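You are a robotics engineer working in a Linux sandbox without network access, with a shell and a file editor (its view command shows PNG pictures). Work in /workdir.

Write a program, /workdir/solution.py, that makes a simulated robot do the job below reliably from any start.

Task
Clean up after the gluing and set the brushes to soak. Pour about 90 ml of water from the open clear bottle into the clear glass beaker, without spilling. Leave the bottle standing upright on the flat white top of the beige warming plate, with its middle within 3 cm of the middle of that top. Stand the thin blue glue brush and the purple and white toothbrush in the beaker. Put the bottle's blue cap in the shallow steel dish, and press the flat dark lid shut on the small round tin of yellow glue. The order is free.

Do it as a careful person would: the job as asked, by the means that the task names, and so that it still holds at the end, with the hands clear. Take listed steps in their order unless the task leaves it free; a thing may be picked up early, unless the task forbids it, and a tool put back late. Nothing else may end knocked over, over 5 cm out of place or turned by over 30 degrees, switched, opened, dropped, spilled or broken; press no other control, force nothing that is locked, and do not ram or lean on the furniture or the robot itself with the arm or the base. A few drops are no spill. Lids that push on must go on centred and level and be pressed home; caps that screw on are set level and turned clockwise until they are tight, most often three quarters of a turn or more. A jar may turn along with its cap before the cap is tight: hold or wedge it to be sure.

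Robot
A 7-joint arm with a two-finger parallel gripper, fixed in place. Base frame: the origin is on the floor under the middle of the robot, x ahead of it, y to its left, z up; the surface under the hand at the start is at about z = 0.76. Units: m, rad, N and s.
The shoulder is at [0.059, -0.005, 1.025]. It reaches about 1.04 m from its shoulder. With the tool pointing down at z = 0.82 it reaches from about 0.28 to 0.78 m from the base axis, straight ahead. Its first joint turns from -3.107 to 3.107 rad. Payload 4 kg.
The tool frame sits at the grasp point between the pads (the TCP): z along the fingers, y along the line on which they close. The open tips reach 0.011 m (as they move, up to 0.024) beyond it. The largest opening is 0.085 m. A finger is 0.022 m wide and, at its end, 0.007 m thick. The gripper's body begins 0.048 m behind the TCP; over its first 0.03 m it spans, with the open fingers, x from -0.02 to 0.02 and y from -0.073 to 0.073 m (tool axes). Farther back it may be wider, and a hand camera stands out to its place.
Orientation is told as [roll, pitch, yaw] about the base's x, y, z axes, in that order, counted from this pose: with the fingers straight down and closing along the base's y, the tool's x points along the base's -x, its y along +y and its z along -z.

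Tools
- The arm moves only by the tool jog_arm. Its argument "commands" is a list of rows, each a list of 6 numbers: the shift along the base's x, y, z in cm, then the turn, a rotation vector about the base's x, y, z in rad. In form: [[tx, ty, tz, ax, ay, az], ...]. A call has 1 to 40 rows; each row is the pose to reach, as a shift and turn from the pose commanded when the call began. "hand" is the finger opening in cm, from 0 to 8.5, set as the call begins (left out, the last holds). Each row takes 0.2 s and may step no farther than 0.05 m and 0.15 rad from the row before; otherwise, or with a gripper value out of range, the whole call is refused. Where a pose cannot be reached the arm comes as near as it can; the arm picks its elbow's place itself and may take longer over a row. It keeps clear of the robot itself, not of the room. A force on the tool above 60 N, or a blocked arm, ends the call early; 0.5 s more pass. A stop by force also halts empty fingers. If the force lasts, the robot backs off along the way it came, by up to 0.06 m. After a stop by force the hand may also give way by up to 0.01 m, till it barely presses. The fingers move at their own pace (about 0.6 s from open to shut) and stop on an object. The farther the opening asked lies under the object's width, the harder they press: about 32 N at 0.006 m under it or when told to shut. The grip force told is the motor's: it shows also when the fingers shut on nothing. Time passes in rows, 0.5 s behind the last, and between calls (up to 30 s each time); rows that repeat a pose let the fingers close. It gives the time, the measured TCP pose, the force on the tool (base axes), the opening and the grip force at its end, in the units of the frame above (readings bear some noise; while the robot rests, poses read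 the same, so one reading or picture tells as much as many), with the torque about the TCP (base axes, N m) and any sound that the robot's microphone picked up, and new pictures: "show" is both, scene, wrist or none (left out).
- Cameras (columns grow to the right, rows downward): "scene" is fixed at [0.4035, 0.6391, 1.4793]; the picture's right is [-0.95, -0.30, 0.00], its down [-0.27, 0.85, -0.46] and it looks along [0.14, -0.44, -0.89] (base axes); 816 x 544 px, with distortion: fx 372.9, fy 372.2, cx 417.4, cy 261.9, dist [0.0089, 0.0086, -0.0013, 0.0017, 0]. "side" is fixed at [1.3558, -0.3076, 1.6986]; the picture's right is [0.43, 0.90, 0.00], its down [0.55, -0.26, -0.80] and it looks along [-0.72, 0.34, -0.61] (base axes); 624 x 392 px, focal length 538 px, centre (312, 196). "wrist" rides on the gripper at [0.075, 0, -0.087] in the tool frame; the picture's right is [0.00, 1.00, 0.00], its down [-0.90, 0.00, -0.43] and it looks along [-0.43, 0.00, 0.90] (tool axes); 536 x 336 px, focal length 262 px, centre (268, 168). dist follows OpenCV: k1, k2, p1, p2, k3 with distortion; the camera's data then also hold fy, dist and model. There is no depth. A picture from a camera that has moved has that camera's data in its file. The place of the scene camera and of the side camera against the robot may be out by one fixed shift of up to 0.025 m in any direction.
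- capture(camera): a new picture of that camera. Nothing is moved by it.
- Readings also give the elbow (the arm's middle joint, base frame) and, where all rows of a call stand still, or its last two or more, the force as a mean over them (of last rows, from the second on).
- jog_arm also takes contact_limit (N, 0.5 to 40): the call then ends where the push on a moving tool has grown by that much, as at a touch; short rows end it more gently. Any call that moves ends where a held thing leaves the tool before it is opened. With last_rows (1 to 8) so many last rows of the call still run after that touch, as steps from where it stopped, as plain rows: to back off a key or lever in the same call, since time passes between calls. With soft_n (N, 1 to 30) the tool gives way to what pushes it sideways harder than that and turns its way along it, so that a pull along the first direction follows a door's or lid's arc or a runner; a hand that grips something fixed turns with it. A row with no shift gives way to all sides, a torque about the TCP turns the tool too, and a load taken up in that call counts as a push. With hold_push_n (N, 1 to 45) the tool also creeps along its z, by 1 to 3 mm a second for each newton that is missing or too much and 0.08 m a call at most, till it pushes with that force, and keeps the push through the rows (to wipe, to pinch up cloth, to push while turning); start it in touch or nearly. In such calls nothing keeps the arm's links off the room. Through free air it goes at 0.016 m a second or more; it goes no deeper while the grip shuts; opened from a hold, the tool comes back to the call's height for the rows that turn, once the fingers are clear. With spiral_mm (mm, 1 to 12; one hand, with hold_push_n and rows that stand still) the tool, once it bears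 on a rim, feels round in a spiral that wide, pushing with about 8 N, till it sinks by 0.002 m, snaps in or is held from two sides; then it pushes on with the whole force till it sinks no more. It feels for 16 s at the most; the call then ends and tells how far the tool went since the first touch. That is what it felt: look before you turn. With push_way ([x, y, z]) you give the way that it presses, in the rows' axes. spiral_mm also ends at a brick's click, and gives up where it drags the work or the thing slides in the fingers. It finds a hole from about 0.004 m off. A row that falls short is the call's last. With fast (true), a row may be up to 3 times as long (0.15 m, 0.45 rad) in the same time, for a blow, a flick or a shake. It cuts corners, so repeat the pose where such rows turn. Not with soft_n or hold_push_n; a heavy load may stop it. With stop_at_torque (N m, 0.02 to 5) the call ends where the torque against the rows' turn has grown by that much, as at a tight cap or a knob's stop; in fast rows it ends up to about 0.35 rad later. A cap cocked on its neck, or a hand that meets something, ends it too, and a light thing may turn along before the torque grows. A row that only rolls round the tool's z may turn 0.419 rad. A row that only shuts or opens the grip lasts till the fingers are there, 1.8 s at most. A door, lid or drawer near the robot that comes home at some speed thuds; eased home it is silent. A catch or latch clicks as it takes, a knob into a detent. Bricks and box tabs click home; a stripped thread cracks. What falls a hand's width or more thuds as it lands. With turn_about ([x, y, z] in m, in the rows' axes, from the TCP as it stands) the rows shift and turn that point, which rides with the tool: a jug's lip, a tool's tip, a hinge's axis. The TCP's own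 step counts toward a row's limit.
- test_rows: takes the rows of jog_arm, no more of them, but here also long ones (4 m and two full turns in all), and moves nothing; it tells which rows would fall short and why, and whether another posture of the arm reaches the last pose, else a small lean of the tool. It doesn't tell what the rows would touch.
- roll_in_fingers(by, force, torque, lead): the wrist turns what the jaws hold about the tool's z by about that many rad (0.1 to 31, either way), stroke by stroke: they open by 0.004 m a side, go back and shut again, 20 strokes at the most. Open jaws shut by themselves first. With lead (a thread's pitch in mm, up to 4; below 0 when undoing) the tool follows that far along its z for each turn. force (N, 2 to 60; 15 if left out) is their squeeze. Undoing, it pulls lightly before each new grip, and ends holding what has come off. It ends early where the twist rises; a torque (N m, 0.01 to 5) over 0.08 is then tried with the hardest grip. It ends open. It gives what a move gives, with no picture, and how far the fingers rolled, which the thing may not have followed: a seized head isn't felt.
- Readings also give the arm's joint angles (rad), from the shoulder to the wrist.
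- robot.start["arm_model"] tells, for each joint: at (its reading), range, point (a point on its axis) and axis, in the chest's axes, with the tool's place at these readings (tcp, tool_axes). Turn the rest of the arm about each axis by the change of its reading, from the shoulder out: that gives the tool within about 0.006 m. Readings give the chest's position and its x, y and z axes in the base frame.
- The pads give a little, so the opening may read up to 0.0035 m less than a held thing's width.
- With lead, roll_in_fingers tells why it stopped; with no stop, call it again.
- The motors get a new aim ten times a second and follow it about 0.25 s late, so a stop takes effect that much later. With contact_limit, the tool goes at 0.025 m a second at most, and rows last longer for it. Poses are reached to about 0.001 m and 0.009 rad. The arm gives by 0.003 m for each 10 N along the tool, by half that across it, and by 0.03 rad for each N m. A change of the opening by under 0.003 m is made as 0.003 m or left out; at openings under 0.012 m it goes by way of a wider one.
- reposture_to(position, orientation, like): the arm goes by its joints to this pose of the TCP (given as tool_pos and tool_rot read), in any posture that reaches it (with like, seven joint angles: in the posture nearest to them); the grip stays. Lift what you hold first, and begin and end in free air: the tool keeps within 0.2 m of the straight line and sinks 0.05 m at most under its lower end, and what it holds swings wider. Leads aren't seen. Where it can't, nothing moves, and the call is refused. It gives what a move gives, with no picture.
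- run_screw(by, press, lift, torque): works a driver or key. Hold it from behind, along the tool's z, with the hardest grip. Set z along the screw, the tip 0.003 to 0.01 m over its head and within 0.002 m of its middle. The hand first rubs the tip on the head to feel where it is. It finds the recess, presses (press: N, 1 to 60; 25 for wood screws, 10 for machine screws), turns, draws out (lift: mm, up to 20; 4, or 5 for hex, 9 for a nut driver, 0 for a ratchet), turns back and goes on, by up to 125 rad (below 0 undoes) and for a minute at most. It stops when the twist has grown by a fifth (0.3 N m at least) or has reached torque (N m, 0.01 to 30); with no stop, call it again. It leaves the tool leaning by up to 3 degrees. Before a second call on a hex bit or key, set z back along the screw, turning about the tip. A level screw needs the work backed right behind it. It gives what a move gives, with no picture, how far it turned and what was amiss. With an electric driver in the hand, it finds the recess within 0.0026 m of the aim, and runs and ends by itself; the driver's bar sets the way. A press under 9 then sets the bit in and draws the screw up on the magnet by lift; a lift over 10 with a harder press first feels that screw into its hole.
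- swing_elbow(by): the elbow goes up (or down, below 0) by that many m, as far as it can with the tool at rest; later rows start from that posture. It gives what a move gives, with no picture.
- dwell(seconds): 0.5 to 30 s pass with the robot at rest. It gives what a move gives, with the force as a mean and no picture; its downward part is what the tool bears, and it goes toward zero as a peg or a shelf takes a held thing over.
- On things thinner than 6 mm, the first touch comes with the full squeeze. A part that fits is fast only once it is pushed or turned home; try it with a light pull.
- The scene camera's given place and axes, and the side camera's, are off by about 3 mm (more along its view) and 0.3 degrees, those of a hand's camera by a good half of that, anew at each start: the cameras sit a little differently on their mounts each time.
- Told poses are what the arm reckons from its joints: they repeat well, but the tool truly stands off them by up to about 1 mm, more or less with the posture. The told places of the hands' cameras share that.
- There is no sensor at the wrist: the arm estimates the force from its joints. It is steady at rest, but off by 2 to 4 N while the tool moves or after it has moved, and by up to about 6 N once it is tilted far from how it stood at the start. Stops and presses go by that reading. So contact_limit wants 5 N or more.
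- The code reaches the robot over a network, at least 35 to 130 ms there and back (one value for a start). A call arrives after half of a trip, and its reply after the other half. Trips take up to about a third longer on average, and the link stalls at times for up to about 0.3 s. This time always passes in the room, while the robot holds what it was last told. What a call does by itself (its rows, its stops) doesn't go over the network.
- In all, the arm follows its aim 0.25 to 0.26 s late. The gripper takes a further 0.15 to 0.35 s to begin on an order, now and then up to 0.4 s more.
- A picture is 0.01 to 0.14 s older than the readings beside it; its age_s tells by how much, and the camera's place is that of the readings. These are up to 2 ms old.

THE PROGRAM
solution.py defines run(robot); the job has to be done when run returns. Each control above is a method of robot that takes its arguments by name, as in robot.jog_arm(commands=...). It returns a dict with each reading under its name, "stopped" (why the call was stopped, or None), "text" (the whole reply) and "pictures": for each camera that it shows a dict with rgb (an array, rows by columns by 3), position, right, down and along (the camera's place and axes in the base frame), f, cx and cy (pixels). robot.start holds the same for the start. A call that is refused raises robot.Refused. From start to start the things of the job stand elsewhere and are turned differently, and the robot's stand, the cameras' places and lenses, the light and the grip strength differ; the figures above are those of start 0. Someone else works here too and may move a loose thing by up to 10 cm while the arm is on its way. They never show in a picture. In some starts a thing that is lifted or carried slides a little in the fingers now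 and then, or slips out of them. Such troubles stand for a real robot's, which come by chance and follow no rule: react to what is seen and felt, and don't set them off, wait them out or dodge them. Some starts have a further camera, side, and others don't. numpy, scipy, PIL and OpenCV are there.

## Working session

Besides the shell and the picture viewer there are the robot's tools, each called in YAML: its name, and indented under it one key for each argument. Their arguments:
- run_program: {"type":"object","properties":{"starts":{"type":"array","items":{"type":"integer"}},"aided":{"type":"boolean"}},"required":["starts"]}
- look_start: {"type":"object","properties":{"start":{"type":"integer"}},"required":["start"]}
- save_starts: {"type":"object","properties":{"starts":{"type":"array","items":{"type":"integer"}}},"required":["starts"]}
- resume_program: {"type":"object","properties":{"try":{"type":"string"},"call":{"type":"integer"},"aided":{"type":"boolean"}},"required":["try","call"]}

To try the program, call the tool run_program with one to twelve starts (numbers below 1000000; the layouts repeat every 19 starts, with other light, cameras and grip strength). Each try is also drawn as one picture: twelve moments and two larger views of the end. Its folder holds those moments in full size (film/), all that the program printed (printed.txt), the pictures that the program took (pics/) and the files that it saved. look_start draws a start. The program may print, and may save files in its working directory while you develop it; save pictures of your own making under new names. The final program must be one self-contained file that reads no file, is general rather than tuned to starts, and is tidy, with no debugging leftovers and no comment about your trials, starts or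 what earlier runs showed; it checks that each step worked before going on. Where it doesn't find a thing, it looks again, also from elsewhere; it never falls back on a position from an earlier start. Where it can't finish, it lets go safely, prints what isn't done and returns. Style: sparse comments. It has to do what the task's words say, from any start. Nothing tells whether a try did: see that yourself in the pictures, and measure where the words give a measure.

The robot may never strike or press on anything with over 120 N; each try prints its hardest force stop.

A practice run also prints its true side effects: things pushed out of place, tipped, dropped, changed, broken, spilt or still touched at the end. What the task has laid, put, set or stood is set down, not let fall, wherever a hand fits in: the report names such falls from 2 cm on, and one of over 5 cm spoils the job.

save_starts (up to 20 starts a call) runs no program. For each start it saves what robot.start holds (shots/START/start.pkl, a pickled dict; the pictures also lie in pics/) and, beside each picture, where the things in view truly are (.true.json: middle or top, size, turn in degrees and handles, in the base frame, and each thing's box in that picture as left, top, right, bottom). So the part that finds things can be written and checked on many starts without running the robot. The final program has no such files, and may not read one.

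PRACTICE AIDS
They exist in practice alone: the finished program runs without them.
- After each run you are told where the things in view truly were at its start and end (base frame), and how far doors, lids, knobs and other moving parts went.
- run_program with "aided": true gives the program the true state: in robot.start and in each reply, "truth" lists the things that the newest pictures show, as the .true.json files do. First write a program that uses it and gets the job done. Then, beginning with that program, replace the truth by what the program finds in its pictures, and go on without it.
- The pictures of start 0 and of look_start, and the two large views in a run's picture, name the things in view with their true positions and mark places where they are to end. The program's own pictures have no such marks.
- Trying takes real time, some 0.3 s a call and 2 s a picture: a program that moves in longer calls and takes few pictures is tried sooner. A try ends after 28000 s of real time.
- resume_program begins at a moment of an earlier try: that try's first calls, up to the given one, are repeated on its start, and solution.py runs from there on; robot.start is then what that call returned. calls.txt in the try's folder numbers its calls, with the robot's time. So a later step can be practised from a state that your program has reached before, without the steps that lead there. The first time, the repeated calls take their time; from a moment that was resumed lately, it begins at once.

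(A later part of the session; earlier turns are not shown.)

```bash
cd /workdir && cat src/a_head.py src/h_job.py src/i_run.py
```

```text
"""Pour the rinse water, park the bottle, soak the brushes, put the cap away and shut the glue tin."""
import copy
from collections import namedtuple
from contextlib import suppress
from functools import partial

import cv2
import numpy as np
from scipy import ndimage, optimize, signal
from scipy.spatial.transform import Rotation

TABLE = 0.76
UP = np.array([0.0, 0.0, 1.0])
TOOL_DOWN = np.diag([-1.0, 1.0, -1.0])
POLE = np.array([-0.035, 0.158])
CAMERA_AT = np.array([0.075, 0.0, -0.087])
CAMERA_TILT = 0.4456
CAMERA_AXES = np.array([[0.0, 1.0, 0.0], [-0.9024, 0.0, -0.431], [-0.431, 0.0, 0.9024]])


class Failed(Exception):
    """A step did not work."""


class NoWay(Failed):
    """The arm can't get there without touching something."""


# ---------------------------------------------------------------- geometry

def turn(vector):
    vector = np.asarray(vector, float)
    return Rotation.from_rotvec(vector.reshape(-1, 3)).as_matrix().reshape(vector.shape[:-1] + (3, 3))


def turn_of(matrix):
    return Rotation.from_matrix(matrix.reshape(-1, 3, 3)).as_rotvec().reshape(matrix.shape[:-1])


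def about_z(angle):
    return turn(np.multiply.outer(angle, UP))


def about_y(angle):
    return turn(np.multiply.outer(angle, [0.0, 1.0, 0.0]))


def heading(angle):
    return np.stack([np.cos(angle), np.sin(angle), np.zeros_like(angle, float)], -1)


def bearing(vector):
    return np.arctan2(vector[..., 1], vector[..., 0])


def wrap(angle):
    return (angle + np.pi) % (2 * np.pi) - np.pi


def norm(vector):
    return np.linalg.norm(vector, axis=-1)


def unit(vector):
    return vector / np.maximum(norm(vector), 1e-12)[..., None]


def apply(matrix, vector):
    return (matrix @ np.asarray(vector, float)[..., None])[..., 0]


def flipped(matrix):
    return np.swapaxes(matrix, -1, -2)


def at_height(xy, height):
    return np.array([xy[0], xy[1], TABLE]) + np.multiply.outer(height, UP)


def hand_frame(head, lean):
    """Tool axes with the camera on the side of `head` and the fingers leaning that way."""
    return about_z(head) @ about_y(-np.asarray(lean, float)) @ np.diag([1.0, -1.0, -1.0])


def grid(*axes):
    return [a.ravel() for a in np.meshgrid(*axes, indexing="ij")]


def between(a, b, count):
    """Poses on the straight way from a to b, without a itself."""
    spin = turn_of(b[1] @ flipped(a[1]))
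    return [(a[0] + (b[0] - a[0]) * s, turn(spin * s) @ a[1]) for s in np.arange(1, count + 1) / count]


def line(a, b, step=0.04, angle=0.12):
    spin = norm(turn_of(b[1] @ flipped(a[1])))
    return between(a, b, max(1, int(np.ceil(max(np.max(norm(b[0] - a[0])) / step, np.max(spin) / angle)))))


def route(poses, step=0.04, angle=0.12):
    return [poses[0]] + [p for a, b in zip(poses, poses[1:]) for p in line(a, b, step, angle)]


def raised(pose, by):
    return pose[0] + np.multiply.outer(by, UP), pose[1]


def backed(pose, by):
    return pose[0] - by * pose[1][..., 2], pose[1]


def nodded(pose, by):
    """The hand leans less by that angle."""
    return pose[0], pose[1] @ about_y(-np.asarray(by))


def spun(pose, by):
    return pose[0], pose[1] @ about_z(by)


def compose(a, b):
    return a[0] + apply(a[1], b[0]), a[1] @ b[1]


def inverse(pose):
    return -apply(flipped(pose[1]), pose[0]), flipped(pose[1])


def take(pose, index):
    return pose[0][index] if pose[0].ndim > 1 else pose[0], pose[1][index] if pose[1].ndim > 2 else pose[1]


def sighting(frame, point, depth, right=0.0, up=0.0):
    """The tool pose from which the hand camera sees the point that far off its middle."""
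    ray = np.stack(np.broadcast_arrays(right, -up, 1.0), -1) @ CAMERA_AXES
    return point - apply(frame, CAMERA_AT + depth * ray), frame


# ---------------------------------------------------------------- the job

WANTED_ML = 90.0
BOTTLE_GRIP, BOTTLE_LEAN, LOOK_TILT = 0.068, 0.96, 0.5
TWISTS = [-0.75, -0.4, 0.0, 0.4, 0.75]
DISH_FLOOR, TIN_RIM, LID_SEAT, SKIRT = 0.008, 0.02, 0.013, 0.0305


class Job(Hand):
    def __init__(self, robot):
        super().__init__(robot)
        self.poured, self.left, self.shut, self.standing = 0.0, None, False, {}

    # ---- water

    def pourings(self, held, head, side, twist):
        """Legs from a look past the bottle at the beaker to the steepest tilt over it, `twist` aside of the hand's heading."""
        xy, balls = self.spots["beaker"].xy, with_load(hand_balls(0.07), "bottle", held)
        over = [compose(bottle_over(xy, head + twist, tilt), inverse(spun(held, twist)))
                for tilt in np.linspace(LOOK_TILT, TILTS[-1], 8)]
        view = sighting(hand_frame(head, BOTTLE_LEAN - LOOK_TILT), at_height(xy, 0.02), 0.28, 0.62 * side)
        return [Leg(pose, balls) for pose in (self.overhead(view), view, raised(view, 0.04), over[0])
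                ] + [Leg(pose, balls, ["beaker"]) for pose in over[1:]]

    def pick_bottle(self, to_pour):
        pours = [np.linspace(-2.1, 2.1, 9), [-1, 1], TWISTS] if to_pour else [[0.0]] * 3
        head, nod, swing, side, twist = grid(HEADS, NODS, *pours)
        held = compose(inverse((BOTTLE_GRIP * UP, hand_frame(0.0, BOTTLE_LEAN))), (np.zeros(3), np.eye(3)))
        empty, full = hand_balls(OPEN), with_load(hand_balls(0.07), "bottle", held)

        def plan():
            xy, _, lift = self.spots["bottle"]
            grasp = np.tile(at_height(xy, lift + BOTTLE_GRIP), (len(head), 1)), hand_frame(head, BOTTLE_LEAN)
            far, near, lifted = backed(grasp, 0.1), backed(grasp, 0.05), raised(backed(grasp, 0.018), 0.04)
            legs = [Leg(near, empty), Leg(grasp, empty), Leg(lifted, hand_balls(0.07)),
                    Leg(self.overhead(nodded(lifted, nod)), full)]
            legs += self.pourings(held, head + swing, side, twist) if to_pour else []
            legs = [Leg(self.overhead(nodded(far, 0.45)), empty), Leg(far, empty)
                    ] + [leg._replace(skip=[*leg.skip, "bottle"]) for leg in legs]
            return legs, 0.03 * np.abs(swing) + 0.1 * nod + 0.15 * np.abs(twist)

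        self.grip(OPEN)
        _, (grasp, lifted, above, *_) = self.approach("bottle", plan, looks=2)
        self.close_on("bottle", grasp)
        self.trail = [above]
        self.go(lifted, step=0.01)
        self.retreat()
        self.refit(self.look())

    def tilted(self, head, tilt):
        """The tool pose for the bottle as it is held now, raised where the hand would come near the rim."""
        pose = self.carrying(bottle_over(self.spots["beaker"].xy, head, tilt))
        return raised(pose, np.clip(0.007 - self.room.hand_clearance(pose, hand_balls(self.gap)), 0, 0.03))

    def tilt(self, head, start, end, pace):
        self.go(*[self.tilted(head, tilt) for tilt in np.linspace(start, end, int(abs(end - start) / pace) + 2)[1:]])

    def watch(self):
        """A view that shows the bottle in the fingers and the beaker in its place."""
        view = self.look()
        self.refit(view)
        outline = np.r_[circle(0.021, 0.136), circle(0.036, 0.09), circle(0.036, 0.0)]
        if not rim_seen(view.without(placed(self.carried(), outline)), self.spots["beaker"].xy):
            self.stale.add("beaker")
            raise Failed("the beaker has left its place")
        return view

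    def flowing(self):
        first = self.look()
        self.robot.dwell(seconds=1)
        return stirring(first, self.watch(), placed(self.carried(), LIP)) > 10

    def pour_some(self, head):
        """Tilts till the water runs, then on by a little less than the bottle's shape says is wanted."""
        now = tilt_for(self.left + 25) if self.left else 1.0
        try:
            self.tilt(head, LOOK_TILT, now, 0.07)
            self.watch()
            while not self.left and now < TILTS[-1]:
                before, now = now, tilt_for(np.interp(now, TILTS, VOLUMES) - 15)
                self.tilt(head, before, now, 0.025)
                if self.flowing():
                    self.left = np.interp(now, TILTS, VOLUMES) + 7
            missing = WANTED_ML - self.poured
            amount = 0.7 * missing if missing > 45 else 0.95 * missing - 3
            self.left, self.poured = max((self.left or 0) - amount, VOLUMES[-1]), self.poured + min(amount, self.left or 0)
            self.tilt(head, now, tilt_for(self.left), 0.006)
            self.robot.dwell(seconds=4)
        finally:
            self.tilt(head, np.arccos(self.carried()[1][2, 2]), LOOK_TILT, 0.07)

    def pour(self):
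        if self.standing:
            raise Failed("a brush stands in the way")
        self.need("bottle", "beaker")
        self.pick_bottle(to_pour=True)
        head, side, twist = grid(HEADS, [-1, 1], TWISTS)
        index, (rise, *_) = self.approach("beaker", lambda: (self.pourings(self.held, head, side, twist), 0.15 * np.abs(twist)))
        beside, before, least, self.held = self.pose, self.view, self.poured, spun(self.held, twist[index])
        self.refit(before)
        for _ in range(5):
            self.step_to(rise, self.tilted(head[index] + twist[index], LOOK_TILT), step=0.025)
            self.pour_some(head[index] + twist[index])
            self.go(rise, beside, step=0.025)
            del self.trail[-2:]
            self.robot.dwell(seconds=1)
            held, expected = self.held, self.poured
            self.poured = gauge(before, self.watch(), self.spots["beaker"].xy, least)
            if self.held is not held:
                self.left += max(expected - self.poured, 0)
            if self.poured > WANTED_ML - 5 or self.left == VOLUMES[-1]:
                break
            self.left = self.left if self.poured > 10 else None
        self.retreat()
        if not self.enough_poured():
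            raise Failed("too little water has come out")

    def enough_poured(self):
        return self.poured > WANTED_ML - 12

    def park_bottle(self):
        if self.plate is None:
            raise Failed("the warming plate is nowhere to be seen")
        if not self.load:
            self.pick_bottle(to_pour=False)
        self.set_down(Spot(self.plate, lift=PLATE_HEIGHT))

    def bottle_parked(self):
        if self.load or self.plate is None or self.lying("bottle"):
            return False
        views = self.inspect(at_height(self.plate, 0.12))
        score, _, xy = find_plate(views, Patch.around(self.plate, 0.2, 0.003))
        self.plate = xy if score > 0.5 else self.plate
        seen = self.detect("bottle", views, Patch.around(self.plate, 0.14, 0.0015), 0.1, PLATE_HEIGHT)
        return seen and norm(self.spots["bottle"].xy - self.plate) < 0.022

    # ---- cap and lid

    def stow_cap(self):
        self.need("cap", "dish")
        down = self.fetch("cap", 0.009, "dish", DISH_FLOOR, 0.24)
        self.step_to(raised(down, 0.05))
        self.touch_down(down)
        self.release(Spot(self.spots["dish"].xy, lift=DISH_FLOOR))
        self.retreat()

    def cap_stowed(self):
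        if self.lying("cap"):
            return False
        views = self.revisit("dish", 0.02)
        return self.detect("cap", views, Patch.around(self.spots["dish"].xy, 0.055, 0.0015), lift=DISH_FLOOR)

    def hookings(self, xy, head):
        """Legs that hook one side of the tilted lid over the rim, draw the tin snug into it and lay the lid level."""
        way, scale = grid(np.arange(4) * np.pi / 2, [1.0, 0.65, 0.35])
        legs = []
        for ahead, height, tilt in (0.006, 0.03, 0.17), (0.006, -0.0035, 0.17), (-0.003, -0.0035, 0.17), (-0.0045, -0.004, 0):
            frame = about_z(head + way) @ about_y(scale * tilt)
            edge = at_height(xy, TIN_RIM + height) + (SKIRT + scale * ahead)[:, None] * heading(head + way)
            pose = self.carrying((edge - SKIRT * frame[..., 0], frame @ about_z(-way)))
            legs.append(Leg(pose, hand_balls(self.gap), ["tin"]) if legs else Leg(pose, self.balls()))
        return legs, 0.3 * (way == 0) + 1.5 * (1 - scale) ** 2

    def seat_lid(self):
        """Lays the lid over the tin's rim, from another side where it doesn't sink."""
        head = bearing(compose(self.fetch("lid", 0.0015, "tin", TIN_RIM, 0.17), self.held)[1][:, 0])
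        beside, tried = self.pose, []
        for _ in range(4):
            self.refit(self.view)
            legs, cost = self.hookings(fit_ring(self.view, self.spots["tin"].xy, *ROUND["tin"].rings[0][:2]), head)
            index, (_, *poses) = self.set_out(legs, cost + np.bincount(tried, minlength=len(cost)), steady=True)
            self.trail += [beside, raised(poses[-1], 0.05)]
            self.attempt(*poses, raised(poses[-1], -0.007), step=0.002, angle=0.03)
            self.check_hold()
            if "snap" in self.heard or self.carried()[0][2] < TABLE + TIN_RIM - 0.0032:
                return
            tried.append(index)
            self.go(self.trail.pop(), self.trail.pop(), step=0.015)
            if not self.confirm("tin"):
                break
        raise Failed("the lid doesn't go over the tin's rim")

    def press_lid(self):
        """Presses on the middle of the lid with shut fingers."""
        head, lean = grid(HEADS, [0.0, 0.2, 0.4, 0.6])

        def plan():
            top = pinch(self.spots["lid"].xy, head, lean, 0.0, LID_SEAT + ROUND["lid"].height)
            return [Leg(pose, hand_balls(0.05), ["lid", "tin"]) for pose in (self.overhead(top), raised(top, 0.06), top)], lean

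        self.grip(OPEN)
        _, (top,) = self.approach("lid", plan)
        self.grip(0.0)
        self.step_to(raised(top, 0.014), step=0.02)
        for depth in 0.012, 0.018, 0.024, 0.03:
            self.attempt(raised(top, -depth), step=0.002)
            self.shut = "snap" in self.heard or self.last["force"][2] > 27 and self.measured()[0][2] < top[0][2]
            if self.shut or self.last["force"][2] > 30:
                break
        self.retreat()

    def shut_tin(self):
        self.need("lid", "tin")
        self.heard = ""
        self.seat_lid()
        self.attempt(raised(self.pose, -0.009), step=0.002)
        self.shut, xy = "snap" in self.heard, self.carried()[0][:2]
        self.note("tin", Spot(xy))
        self.go(raised(self.measured(), 0.0005))
        self.release(Spot(xy, lift=LID_SEAT))
        self.retreat()
        if not self.shut:
            self.press_lid()

    def tin_shut(self):
        if self.lying("lid") or "tin" not in self.spots:
            return False
        xy = self.spots["tin"].xy
        views = self.inspect(at_height(xy, 0.02))
        return self.detect("lid", views, Patch.around(xy, 0.045, 0.001), lift=LID_SEAT) and self.shut

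    # ---- brushes

    def stick_grasps(self, name, spot, along, lean, flip):
        kind = STICK[name]
        place, frame = pinch(spot.xy, np.full(len(lean), spot.angle), lean, kind.width, 0.0012)
        grasp = place + along[:, None] * heading(spot.angle), frame @ about_z(flip)
        view = sighting(grasp[1], at_height(spot.xy, 0.0) + 0.065 * heading(spot.angle), 0.23, up=0.1)
        return [Leg(self.overhead(view), hand_balls(OPEN)), Leg(view, hand_balls(OPEN), [name]),
                Leg(raised(grasp, 0.05), hand_balls(0.032), [name]), Leg(grasp, hand_balls(0.03), [name])]

    def end_grasps(self, name, spot):
        """Ways of taking a stick by the end of its handle so that it can be stood in the beaker."""
        kind = STICK[name]
        along, lean, flip = grid(np.array([0.5, 1.0, 1.6]), np.arange(0.0, 0.8, 0.15), [0.0, np.pi])
        cost = 0.25 * np.abs(lean - 0.5) + 0.03 * flip + 0.08 * np.abs(along - 1)
        legs = self.stick_grasps(name, spot, np.minimum(along * 0.16 * kind.length, kind.length - 0.11), lean, flip)
        return legs, cost, lambda i: self.possible(*self.dips(name, compose(inverse(take(legs[-1].pose, i)), place_at(name, spot))))

    def any_grasps(self, name, spot):
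        along, lean, flip = grid(np.arange(0.015, STICK[name].handle + 0.02, 0.012), np.arange(-0.9, 0.95, 0.15), [0.0, np.pi])
        return self.stick_grasps(name, spot, along, lean, flip), 0.1 * np.abs(lean) + 2 * np.abs(along - 0.06)

    def pick_stick(self, name, grasps):
        self.grip(OPEN)
        _, (hover, grasp) = self.approach(name, lambda: grasps(name, self.spots[name]))
        self.grip(0.03)
        self.step_to(hover)
        self.close_on(name, grasp)
        self.retreat()
        self.check_hold()

    def lay_handy(self, name):
        """Lays the held stick on a free place among the other things, from which it can be taken by its end."""
        length = STICK[name].length
        corners = cv2.convexHull(np.float32(np.concatenate(self.ground)))
        x, y, angle = grid(*[np.arange(a, b, 0.025) for a, b in zip(corners.min(0)[0], corners.max(0)[0])], HEADS[::2])
        middle = np.c_[x, y, np.full(len(x), TABLE + 0.006)]
        points = middle[:, None] + np.linspace(-0.5, 0.5, 12)[:, None] * length * heading(angle)[:, None]
        inside = np.array([min(cv2.pointPolygonTest(corners, tuple(p[i, :2]), True) for i in (0, -1)) for p in points])
        free = (inside > 0) & (self.room.clearance(points, 0.007) > 0.01)
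        ends, angle = points[free, 0], angle[free]
        cost = 0.2 * np.abs(wrap(angle - bearing(ends))) + 0.5 * np.abs(norm(ends[:, :2]) - 0.5)
        found = []
        for index, _, _, score in self.ways(self.settings((ends, about_z(angle))), cost) if free.any() else ():
            spot = Spot(ends[index, :2], angle[index])
            ease = self.ease(*self.end_grasps(name, spot))
            found += [(score + ease, spot)] if ease > IMPOSSIBLE else []
            if len(found) == 12:
                break
        for _, spot in sorted(found, key=lambda f: -f[0]):
            with suppress(NoWay):
                return self.set_down(spot)
        raise NoWay(f"there is no better place for the {name}")

    def dips(self, name, held):
        """Ways of standing a stick in the beaker, bristles down."""
        kind, xy = STICK[name], self.spots["beaker"].xy
        head, slant, aside = grid(HEADS, [0.05, 0.2, 0.35], [-0.015, 0.015] if self.standing else [0.0])
        balls, empty = with_load(hand_balls(kind.width), name, held), hand_balls(0.03)
        frame = about_z(head) @ about_y(np.pi / 2 - slant)
        tip = at_height(xy, 0.006) + 0.04 * slant[:, None] * heading(head) + aside[:, None] * heading(head + np.pi / 2)
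        down = compose((tip - kind.length * frame[..., 0], frame), inverse(held))
        cost = -0.3 * slant
        for other in self.standing.values():
            shaft = tip[:, None] - np.linspace(0, kind.length, 12)[:, None] * frame[:, None, :, 0]
            offset = shaft[:, :, None] - (other + np.r_[xy, 0])
            cost = cost + 30 * np.maximum(0.016 - np.hypot(norm(offset[..., :2]), np.maximum(offset[..., 2], 0)).min((1, 2)), 0)
        view = sighting(hand_frame(bearing(down[1][..., 1]) + np.pi / 2, CAMERA_TILT), at_height(xy, 0.095), 0.26, 0.32, 0.1)
        hover, away = raised(down, 0.115 + 0.035 * len(self.standing)), backed(down, 0.04)
        return [Leg(self.overhead(view), balls, [name]), Leg(view, balls, [name]), Leg(hover, balls, [name]),
                Leg(down, empty), Leg(away, empty), Leg(raised(away, 0.115), empty)], cost

    def soak(self, name):
        self.need(name, "beaker")
        if not self.possible(*self.end_grasps(name, self.spots[name])):
            self.pick_stick(name, self.any_grasps)
            self.lay_handy(name)
        self.pick_stick(name, self.end_grasps)
        _, (hover, down, away, above) = self.approach("beaker", lambda: self.dips(name, self.held))
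        self.step_to(hover)
        self.check_hold()
        self.step_to(raised(down, 0.1), step=0.02)
        self.attempt(down, step=0.004, contact_limit=6)
        self.check_hold()
        if self.measured()[0][2] > down[0][2] + 0.025:
            raise Failed(f"the {name} doesn't go into the beaker")
        self.release(None)
        self.stale.add(name)
        self.trail[-1:] = [above]
        self.go(backed(self.pose, 0.04), step=0.015)
        self.retreat()

    def soaking(self, name):
        if self.lying(name):
            return False
        views = self.revisit("beaker", 0.08)
        xy = self.spots["beaker"].xy
        score, points = find_standing(views, xy, STICK[name])
        self.standing.pop(name, None)
        if score > 0.6:
            self.standing[name] = points - np.r_[xy, 0]
            self.room.cylinders[name] = [(p[:2], 0.008, p[2] - TABLE + 0.004) for p in points[12::2]]
        return name in self.standing

    # ---- the whole

    def steps(self):
        """Each step with its check."""
        steps = {"pour the water": (self.pour, self.enough_poured),
                 "park the bottle": (self.park_bottle, self.bottle_parked),
                 "put the cap in the dish": (self.stow_cap, self.cap_stowed),
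                 "shut the tin": (self.shut_tin, self.tin_shut)}
        for name in STICK:
            steps[f"stand the {name} in the beaker"] = partial(self.soak, name), partial(self.soaking, name)
        return steps

    def tried(self, action, title):
        """False if the action fails or says so."""
        try:
            result = action()
            return result is None or bool(result)
        except (Failed, self.robot.Refused) as trouble:
            print(f"{title}: {trouble}")
            self.recover()
            if isinstance(trouble, NoWay):
                self.room.leeway = min(self.room.leeway + 0.003, 0.006)
            return False

    def work(self):
        """Goes through the steps till all are found done in one round. Returns those that are not."""
        for tries in (3, 2, 1, 0):
            undone = []
            for title, (action, check) in self.steps().items():
                self.room.leeway = 0.0
                if not self.tried(check, title):
                    undone.append(title)
                    waits = title.startswith("stand") and tries > 1 and not self.enough_poured()
                    for _ in range(0 if waits else tries):
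                        self.tried(action, title)
                        if self.tried(check, title):
                            break
            if not undone:
                break
        return undone


def run(robot):
    job = Job(robot)
    undone = job.work() if job.tried(job.survey, "look round") else list(job.steps())
    print("Not done: " + "; ".join(undone) if undone else "The job is done.")
```

```bash
cd /workdir && cat src/f_bench.py src/g_hand.py
```

```text
# ---------------------------------------------------------------- knowing the bench

Spot = namedtuple("Spot", "xy angle lift", defaults=[0.0, 0.0])
BENCH = (0.12, -0.75), (1.02, 0.8)
HEADS = np.arange(24) * np.pi / 12
OPEN = 0.085
RISES = [0.0, 0.05, 0.11]


def cell_for(name):
    return 0.003 if name in STICK else 0.0015


def body_balls(name):
    """Balls that cover a thing, in its own frame."""
    if name in STICK:
        return np.array([(x, 0, 0, 0.007) for x in np.arange(0.005, STICK[name].length, 0.012)])
    radius, height = ROUND[name][:2]
    if name != "bottle":
        return np.c_[circle(radius - height / 2, height / 2, 10), np.full(10, height / 2)]
    walls = np.concatenate([circle(radius - 0.012, h, 8) for h in (0.012, 0.045, 0.08)])
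    return np.r_[np.c_[walls, np.full(24, 0.012)], [[0, 0, 0.12, 0.02]]]


def with_load(balls, name, held):
    body = body_balls(name)
    return np.r_[balls, np.c_[placed(held, body[:, :3]), body[:, 3]]]


def place_at(name, spot):
    return at_height(spot.xy, spot.lift + (0.006 if name in STICK else 0.0)), about_z(spot.angle)


class Bench(Arm):
    """Keeps track of where the things are."""

    def __init__(self, robot):
        super().__init__(robot)
        self.spots, self.stale, self.trail, self.ground = {}, set(), [], []
        self.load = self.held = self.plate = self.view = None
        self.mount = np.zeros(3)

    def look(self):
        return View(self.robot.capture(camera="wrist")["pictures"]["wrist"], self.measured(), self.gap, self.mount)

    def look_past_load(self):
        self.view = self.look()
        return self.view.without(placed(self.pose, self.load_corners())) if self.load else self.view

    def load_corners(self):
        balls = with_load(np.zeros((0, 4)), self.load, self.held)
        return (balls[:, None, :3] + 1.1 * balls[:, None, 3:] * np.r_[np.eye(3), -np.eye(3)]).reshape(-1, 3)

    def place_of(self, name):
        return place_at(name, self.spots[name])

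    def note(self, name, spot):
        self.spots[name] = spot
        self.stale.discard(name)
        if name in STICK:
            steps = np.linspace(0.005, STICK[name].length - 0.005, 14)
            parts = [(spot.xy + s * heading(spot.angle)[:2], 0.008, 0.016) for s in steps]
        elif name == "bottle":
            parts = [(spot.xy, 0.036, 0.1), (spot.xy, 0.021, 0.137)]
        elif name == "dispenser":
            corners = spot.xy + 0.028 * heading(spot.angle + np.arange(1, 8, 2) * np.pi / 4)[:, :2]
            parts = [(spot.xy, 0.03, 0.076), (spot.xy, 0.025, 0.093)] + [(xy, 0.011, 0.076) for xy in corners]
        else:
            parts = [(spot.xy, *ROUND[name][:2])]
        self.room.cylinders[name] = [(xy, radius, top + spot.lift) for xy, radius, top in parts]
        if name != "bottle":
            self.ground += [xy + circle(radius, 0.0, 8)[:, :2] for xy, radius, _ in parts]

    def lying(self, name):
        """True if the thing is known to be on the bench itself."""
        return name in self.spots and name not in self.stale and not self.spots[name].lift

    def best_round(self, name, views, patch, lift):
        """Place and score of a round thing, away from the others and rather where it was before."""
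        kind, places = ROUND[name], patch.places()
        others = [other for other in ROUND if other not in (name, self.load) and self.lying(other) and not lift]
        score = plain = round_score(views, patch, kind, lift)
        if others and len(views) < 3:
            for other in others:
                radius, height = ROUND[other][:2]
                outline = placed(self.place_of(other), np.r_[circle(radius, 0.0), circle(radius, height)])
                views = [view.without(outline) for view in views]
            score = round_score(views, patch, kind, lift)
        for other in others:
            score = score * (norm(places - self.spots[other].xy) > ROUND[other].radius + 0.6 * kind.radius)
        near = patch.peak(plain * (norm(places - self.spots[name].xy) < 0.012)) if name in self.spots else (None, -1)
        return near if near[1] > 0.65 * score.max() else patch.peak(score)

    def detect(self, name, views, patch, margin=0.0, lift=0.0):
        """Notes the thing if the views show it in the patch."""
        if name in STICK:
            score, xy, angle = find_stick(views, patch, STICK[name], self.spots.get(name, Spot(None)).angle)
            least = 0.28
        else:
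            (xy, score), angle, least = self.best_round(name, views, patch, lift), 0.0, ROUND[name].least
        if score > least + margin:
            self.note(name, Spot(xy, angle, lift))
        else:
            self.stale.add(name)
        return score > least + margin

    def confirm(self, name):
        """Takes one look at the place where the thing should be, and around it."""
        xy, angle, lift = self.spots[name]
        views = [self.look_past_load()]
        if name in STICK:
            return self.detect(name, views, Patch.around(xy + STICK[name].handle / 2 * heading(angle)[:2], 0.17, 0.002), 0.05)
        return self.detect(name, views, Patch.around(xy, ROUND[name].radius + 0.13, 0.001), 0.05, lift)

    def scan_poses(self, turned=0.0):
        arcs = [(0.41, 0.15, np.linspace(1.27, -1.13, 7)), (0.53, CAMERA_TILT, np.linspace(-0.87, 1.5, 8)),
                (0.7, CAMERA_TILT, np.linspace(0.8, -0.5, 5))]
        for distance, lean, heads in arcs:
            for head in heads + turned:
                frame = hand_frame(head, lean)
                yield at_height(self.kin.shoulder, 0.43) + distance * heading(head) - frame @ CAMERA_AT, frame

    def scan(self, poses):
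        if self.load == "bottle":
            raise Failed("the bottle has to be set down for a look round")
        views = []
        for pose in poses:
            if self.reposture(pose, self.kin.posture(pose, np.zeros(1))[0]):
                views.append(self.look_past_load())
        if not views:
            raise Failed("the arm can't get a view of the bench")
        return views

    def seek(self, name, views):
        """Notes the thing wherever it is on the bench. A stick is first sought near the other things: pens look alike."""
        areas, known = [BENCH], [spot.xy for spot in self.spots.values()]
        if name in STICK and known:
            areas.insert(0, np.clip([np.min(known, 0) - 0.3, np.max(known, 0) + 0.3], *BENCH))
        return any(self.detect(name, views, Patch(*area, cell_for(name))) for area in areas)

    def survey(self):
        views, names = [], [*ROUND, *STICK]
        for turned in (0.0, 0.17):
            views += self.scan(self.scan_poses(turned))
            self.mount = mount_error(views)
            views = [View(*view.shot, self.mount) for view in views]
            for name in names:
                if name not in self.spots:
                    self.seek(name, views)
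            score, angle, xy = find_plate(views, Patch(*BENCH, 0.003))
            self.plate = xy if score > 0.5 else None
            if self.plate is not None and set(names) <= {"pot", "dispenser", *self.spots}:
                break
        if "dispenser" in self.spots:
            self.note("dispenser", self.spots["dispenser"]._replace(angle=angle))
        loose = [part[:2] for parts in self.room.cylinders.values() for part in parts]
        patch = Patch(*BENCH, 0.0025)
        self.room.furnish(patch, fixtures(views, patch, loose, xy[0] - 0.15))

    def search(self, name):
        """Looks for a thing that isn't where it was: near by first, then all over the bench."""
        if name in self.spots:
            xy = self.spots[name].xy
            poses = list(self.scan_poses())
            nearest = sorted(np.argsort([norm(p[:2] - xy) for p, _ in poses])[:6])
            if self.detect(name, self.scan([poses[i] for i in nearest]), Patch.around(xy, 0.27, cell_for(name))):
                return
        if not self.seek(name, self.scan(self.scan_poses(0.08))):
            raise Failed(f"the {name} is nowhere to be seen")

    def need(self, *names):
        for name in names:
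            if name not in self.spots or name in self.stale:
                self.search(name)

    def inspect(self, point):
        """Two views from above, a little to either side."""
        head, lean = grid(HEADS, [0.15, 0.3, CAMERA_TILT, 0.6])
        poses = [self.overhead(sighting(hand_frame(head, lean), point, 0.32, side, 0.15)) for side in (-0.2, 0.2)]
        away = norm(poses[0][0] + apply(poses[0][1], CAMERA_AT) - point - 0.3 * UP)
        cost = 2 * away + 0.05 * np.abs(wrap(head - bearing(point)))
        _, (_, second) = self.set_out([Leg(pose, hand_balls(OPEN)) for pose in poses], cost)
        views = [self.look()]
        self.go(second)
        return views + [self.look()]

    def revisit(self, name, height):
        """Two views of a vessel, wherever it stands by now."""
        for _ in range(3):
            self.need(name)
            xy = self.spots[name].xy
            views = self.inspect(at_height(xy, height))
            if not self.detect(name, views, Patch.around(xy, 0.07, 0.0015)) or norm(self.spots[name].xy - xy) > 0.012:
                self.search(name)
            if norm(self.spots[name].xy - xy) < 0.012:
                return views
        raise Failed(f"the {name} doesn't stay where it was seen")

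    def step_to(self, *poses, **options):
        self.trail += [self.pose, *poses[:-1]]
        self.go(*poses, **options)

    def retreat(self):
        while self.trail:
            self.go(self.trail[-1], step=0.025 if self.load == "bottle" else 0.035)
            self.trail.pop()

    def carry_low(self, legs, cost):
        """Sets out from here on a low way, round the tall things, in place of the first leg. Goes up if there is none."""
        scores = np.full(len(cost), IMPOSSIBLE)
        for index, _, _, score in self.ways(legs, cost):
            scores[index] = score
        swing = norm(turn_of(legs[1].pose[1] @ self.pose[1].T))
        index, aside, rise = grid(np.flatnonzero((scores > scores.max() - 0.3) & (swing < 3.0)), np.arange(-3, 4) * 0.06, RISES)
        wide, legs = legs[0].balls + [0, 0, 0, 0.01], [leg._replace(pose=take(leg.pose, index)) for leg in legs[1:]]
        across = (legs[0].pose[0] - self.pose[0]) * [1, 1, 0]
        first = self.pose[0] + aside[:, None] * heading(bearing(across) + np.pi / 2) + rise[:, None] * UP
        beneath = np.linspace(first, first + across, 12, axis=1) * [1, 1, 0] + (TABLE + 0.05) * UP
        cost = 4 * rise + np.abs(aside) + 0.5 * (self.room.clearance(beneath, 0.02) < 0) - scores[index]
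        detour = [Leg((first, self.pose[1]), wide), Leg((first + across, legs[0].pose[1]), wide)]
        for choice, poses, _, _ in self.ways(detour + legs, cost, from_here=True):
            for pose in poses[:2]:
                self.step_to(pose, step=0.025)
            return index[choice], poses[1:]
        return self.retreat()

    def approach(self, name, plan, looks=1):
        """Moves the first legs of a plan, with a look at the thing after each. Returns the choice and the other legs."""
        blind = []
        for _ in range(4):
            self.need(name)
            planned, shift = self.place_of(name), (np.zeros(3), np.eye(3))
            legs, cost, *leads_on = plan()
            cost = cost + sum(norm(turn_of(legs[1].pose[1] @ frame.T)) < 0.4 for frame in blind)
            low = self.carry_low(legs, cost) if self.trail else None
            index, poses = low or self.set_out(legs, cost, *leads_on, steady=self.load == "bottle")
            for pose in poses[1:looks + 1]:
                self.step_to(compose(shift, pose))
                if not self.confirm(name):
                    blind.append(pose[1])
                    break
                seen = self.place_of(name)
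                shift = compose(seen, inverse(planned))
                clear = min(self.room.hand_clearance(compose(shift, p), *leg[1:]) for p, leg in zip(poses[1:], legs[1:]))
                if norm(seen[0] - planned[0]) > 0.012 or norm(turn_of(shift[1])) > 0.12 or clear < -0.002:
                    break
            else:
                return index, [compose(shift, pose) for pose in poses[looks + 1:]]
            self.retreat()
        self.stale.add(name)
        raise Failed(f"the {name} doesn't stay where it was seen")


# ---------------------------------------------------------------- taking up and setting down

NODS = [0.0, 0.5]


def pinch(xy, head, lean, width, low):
    """The tool pose that puts the pads round a flat thing with their lowest corner at the height `low`."""
    tip = tip_reach(width)
    back = tip * np.sin(lean) - 0.011 * np.cos(lean) * np.clip(lean / 0.7, -1, 1)
    height = low + tip * np.cos(lean) + 0.011 * np.abs(np.sin(lean))
    return at_height((0, 0), height) + np.r_[xy, 0] - back[..., None] * heading(head), hand_frame(head, lean)


def width_of(name):
    return STICK[name].width if name in STICK else 2 * ROUND[name].radius


class Hand(Bench):
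    def holds(self):
        return abs(self.gap - width_of(self.load)) < 0.006 and self.last["finger_force"] > 5

    def check_hold(self):
        if not self.holds():
            raise Failed(f"the {self.load} isn't in the fingers")

    def balls(self):
        return with_load(hand_balls(self.gap), self.load, self.held)

    def carrying(self, place):
        """The tool pose that has the held thing at that place."""
        return compose(place, inverse(self.held))

    def carried(self):
        return compose(self.measured(), self.held)

    def refit(self, view):
        self.check_hold()
        fit = fit_lid if self.load == "lid" else fit_bottle
        self.held = fit(view, self.measured(), self.held) or self.held

    def close_on(self, name, pose, opening=OPEN):
        if opening < OPEN:
            self.grip(opening)
        self.trail.append(self.pose)
        if not self.attempt(pose, step=0.005, contact_limit=9):
            self.stale.add(name)
            raise Failed(f"the hand met something on its way to the {name}")
        self.grip(0.0)
        place = self.place_of(name)
        if name in ROUND:
            place = place[0], about_z(bearing(pose[1][:, 0]))
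        self.load, self.held = name, compose(inverse(self.measured()), place)
        self.held[0][1] = 0.0
        del self.room.cylinders[name]
        self.check_hold()

    def touch_down(self, pose):
        self.step_to(raised(pose, 0.014), step=0.02)
        self.check_hold()
        self.attempt(raised(pose, -0.008), step=0.002, contact_limit=6)
        self.check_hold()

    def release(self, spot, room=0.016):
        name, self.load = self.load, None
        self.grip(self.gap + room)
        if spot:
            self.note(name, spot)

    def bringings(self, name, held, target, height, distance):
        """Legs for carrying a flat thing up to another, looking at that from the distance, and laying it on it."""
        xy, balls = self.spots[target].xy, with_load(hand_balls(width_of(name)), name, held)
        head, farther = grid(HEADS, [0.0, 0.035, 0.07])
        down = compose((at_height(xy, height), about_z(head)), inverse(held))
        view = sighting(down[1], at_height(xy, 0.02), (distance + farther)[:, None], up=0.28)
        return [Leg(self.overhead(view), balls, [name]), Leg(view, balls, [name]), Leg(raised(down, 0.05), balls, [name]),
                Leg(down, hand_balls(width_of(name) + 0.016), [name, target])], 4 * farther

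    def fetch(self, name, low, target, height, distance):
        """Picks up a flat round thing and takes it near another. Returns the pose in which it rests on that."""
        width, leans = width_of(name), np.arange(0, 0.85, 0.1)
        grips = inverse(pinch((0, 0), 0 * leans, leans, width, low))
        ease = [self.ease(*self.bringings(name, compose(take(grips, i), (TABLE * UP, np.eye(3))), target, height, distance))
                for i in range(len(leans))]
        head, lean = grid(HEADS, leans)

        def plan():
            xy, _, lift = self.spots[name]
            grasp = pinch(xy, head, lean, width, low + lift)
            hover = raised(grasp, 0.06)
            return [Leg(self.overhead(hover), hand_balls(OPEN)), Leg(hover, hand_balls(OPEN), [name]),
                    Leg(grasp, hand_balls(min(width + 0.022, OPEN)), [name])], 0.3 * lean - np.interp(lean, leans, ease)

        self.grip(OPEN)
        _, (grasp,) = self.approach(name, plan)
        self.close_on(name, grasp, width + 0.022)
        self.go(self.trail.pop(), step=0.015)
        self.check_hold()
        return self.approach(target, lambda: self.bringings(name, self.held, target, height, distance))[1][-1]

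    def settings(self, place, nod=0.0):
        """Legs for setting the held thing down at these places and drawing the hand off it."""
        down, balls = self.carrying(place), self.balls()
        empty = hand_balls(min(self.gap + 0.016, OPEN))
        hover, away = raised(down, 0.05), backed(down, 0.09) if self.load == "bottle" else raised(down, 0.05)
        return [Leg(self.overhead(nodded(hover, nod)), balls), Leg(hover, balls), Leg(down, empty), Leg(away, empty),
                Leg(self.overhead(nodded(away, nod)), empty)]

    def set_down(self, spot):
        name = self.load
        angles, nod = grid([spot.angle] if name in STICK else HEADS, NODS if name == "bottle" else [0.0])
        legs = self.settings(place_at(name, spot._replace(angle=angles)), nod)
        index, (_, hover, down, away, above) = self.set_out(legs, 0.3 * nod, steady=name == "bottle")
        self.step_to(hover, step=0.025)
        if name == "bottle":
            self.refit(self.look())
            down = self.carrying(place_at(name, spot._replace(angle=angles[index])))
        self.touch_down(down)
        self.release(spot)
        self.trail = [above]
        self.go(away, step=0.015)
        self.retreat()

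    def put_back(self):
        """Sets what is held down where it came from, or else on a free place near there."""
        home, body = self.spots[self.load], body_balls(self.load)
        offsets = np.r_[np.zeros((1, 3)), circle(0.02, 0.0, 6), circle(0.045, 0.0, 8), circle(0.075, 0.0, 10)]
        spots = [Spot(home.xy + offset[:2], home.angle) for offset in offsets]
        spots = [s for s in spots if self.room.clearance(placed(place_at(self.load, s), body[:, :3]), body[:, 3]) > 0]
        for spot in [home] * (self.load == "bottle" and home.lift > 0) + spots:
            with suppress(NoWay):
                return self.set_down(spot)
        raise NoWay(f"there is no place for the {self.load}")

    def let_go(self):
        """Lowers what is held till it rests on something, and takes the hand off it."""
        (place, frame), name = self.carried(), self.load
        spot = Spot(place[:2], bearing(frame[:, 0]))
        down = self.carrying(place_at(name, spot))
        self.attempt((self.pose[0], down[1]), step=0.02)
        self.attempt(raised(down, -0.005), step=0.005, contact_limit=6)
        self.release(spot)
        self.stale.add(name)
        self.attempt(backed(self.pose, 0.09), self.overhead(backed(self.pose, 0.09)), step=0.015)

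    def recover(self):
        """Gets the hand out, and what it holds back on the bench."""
        for _ in range(3):
            try:
                if self.load and not self.holds():
                    self.spots[self.load] = Spot(self.carried()[0][:2])
                    self.stale.add(self.load)
                    self.release(None, 0.03)
                self.retreat()
                return self.put_back() if self.load else None
            except Failed:
                self.trail = self.trail[:-1]
        self.trail = []
        if self.load:
            self.let_go()
```

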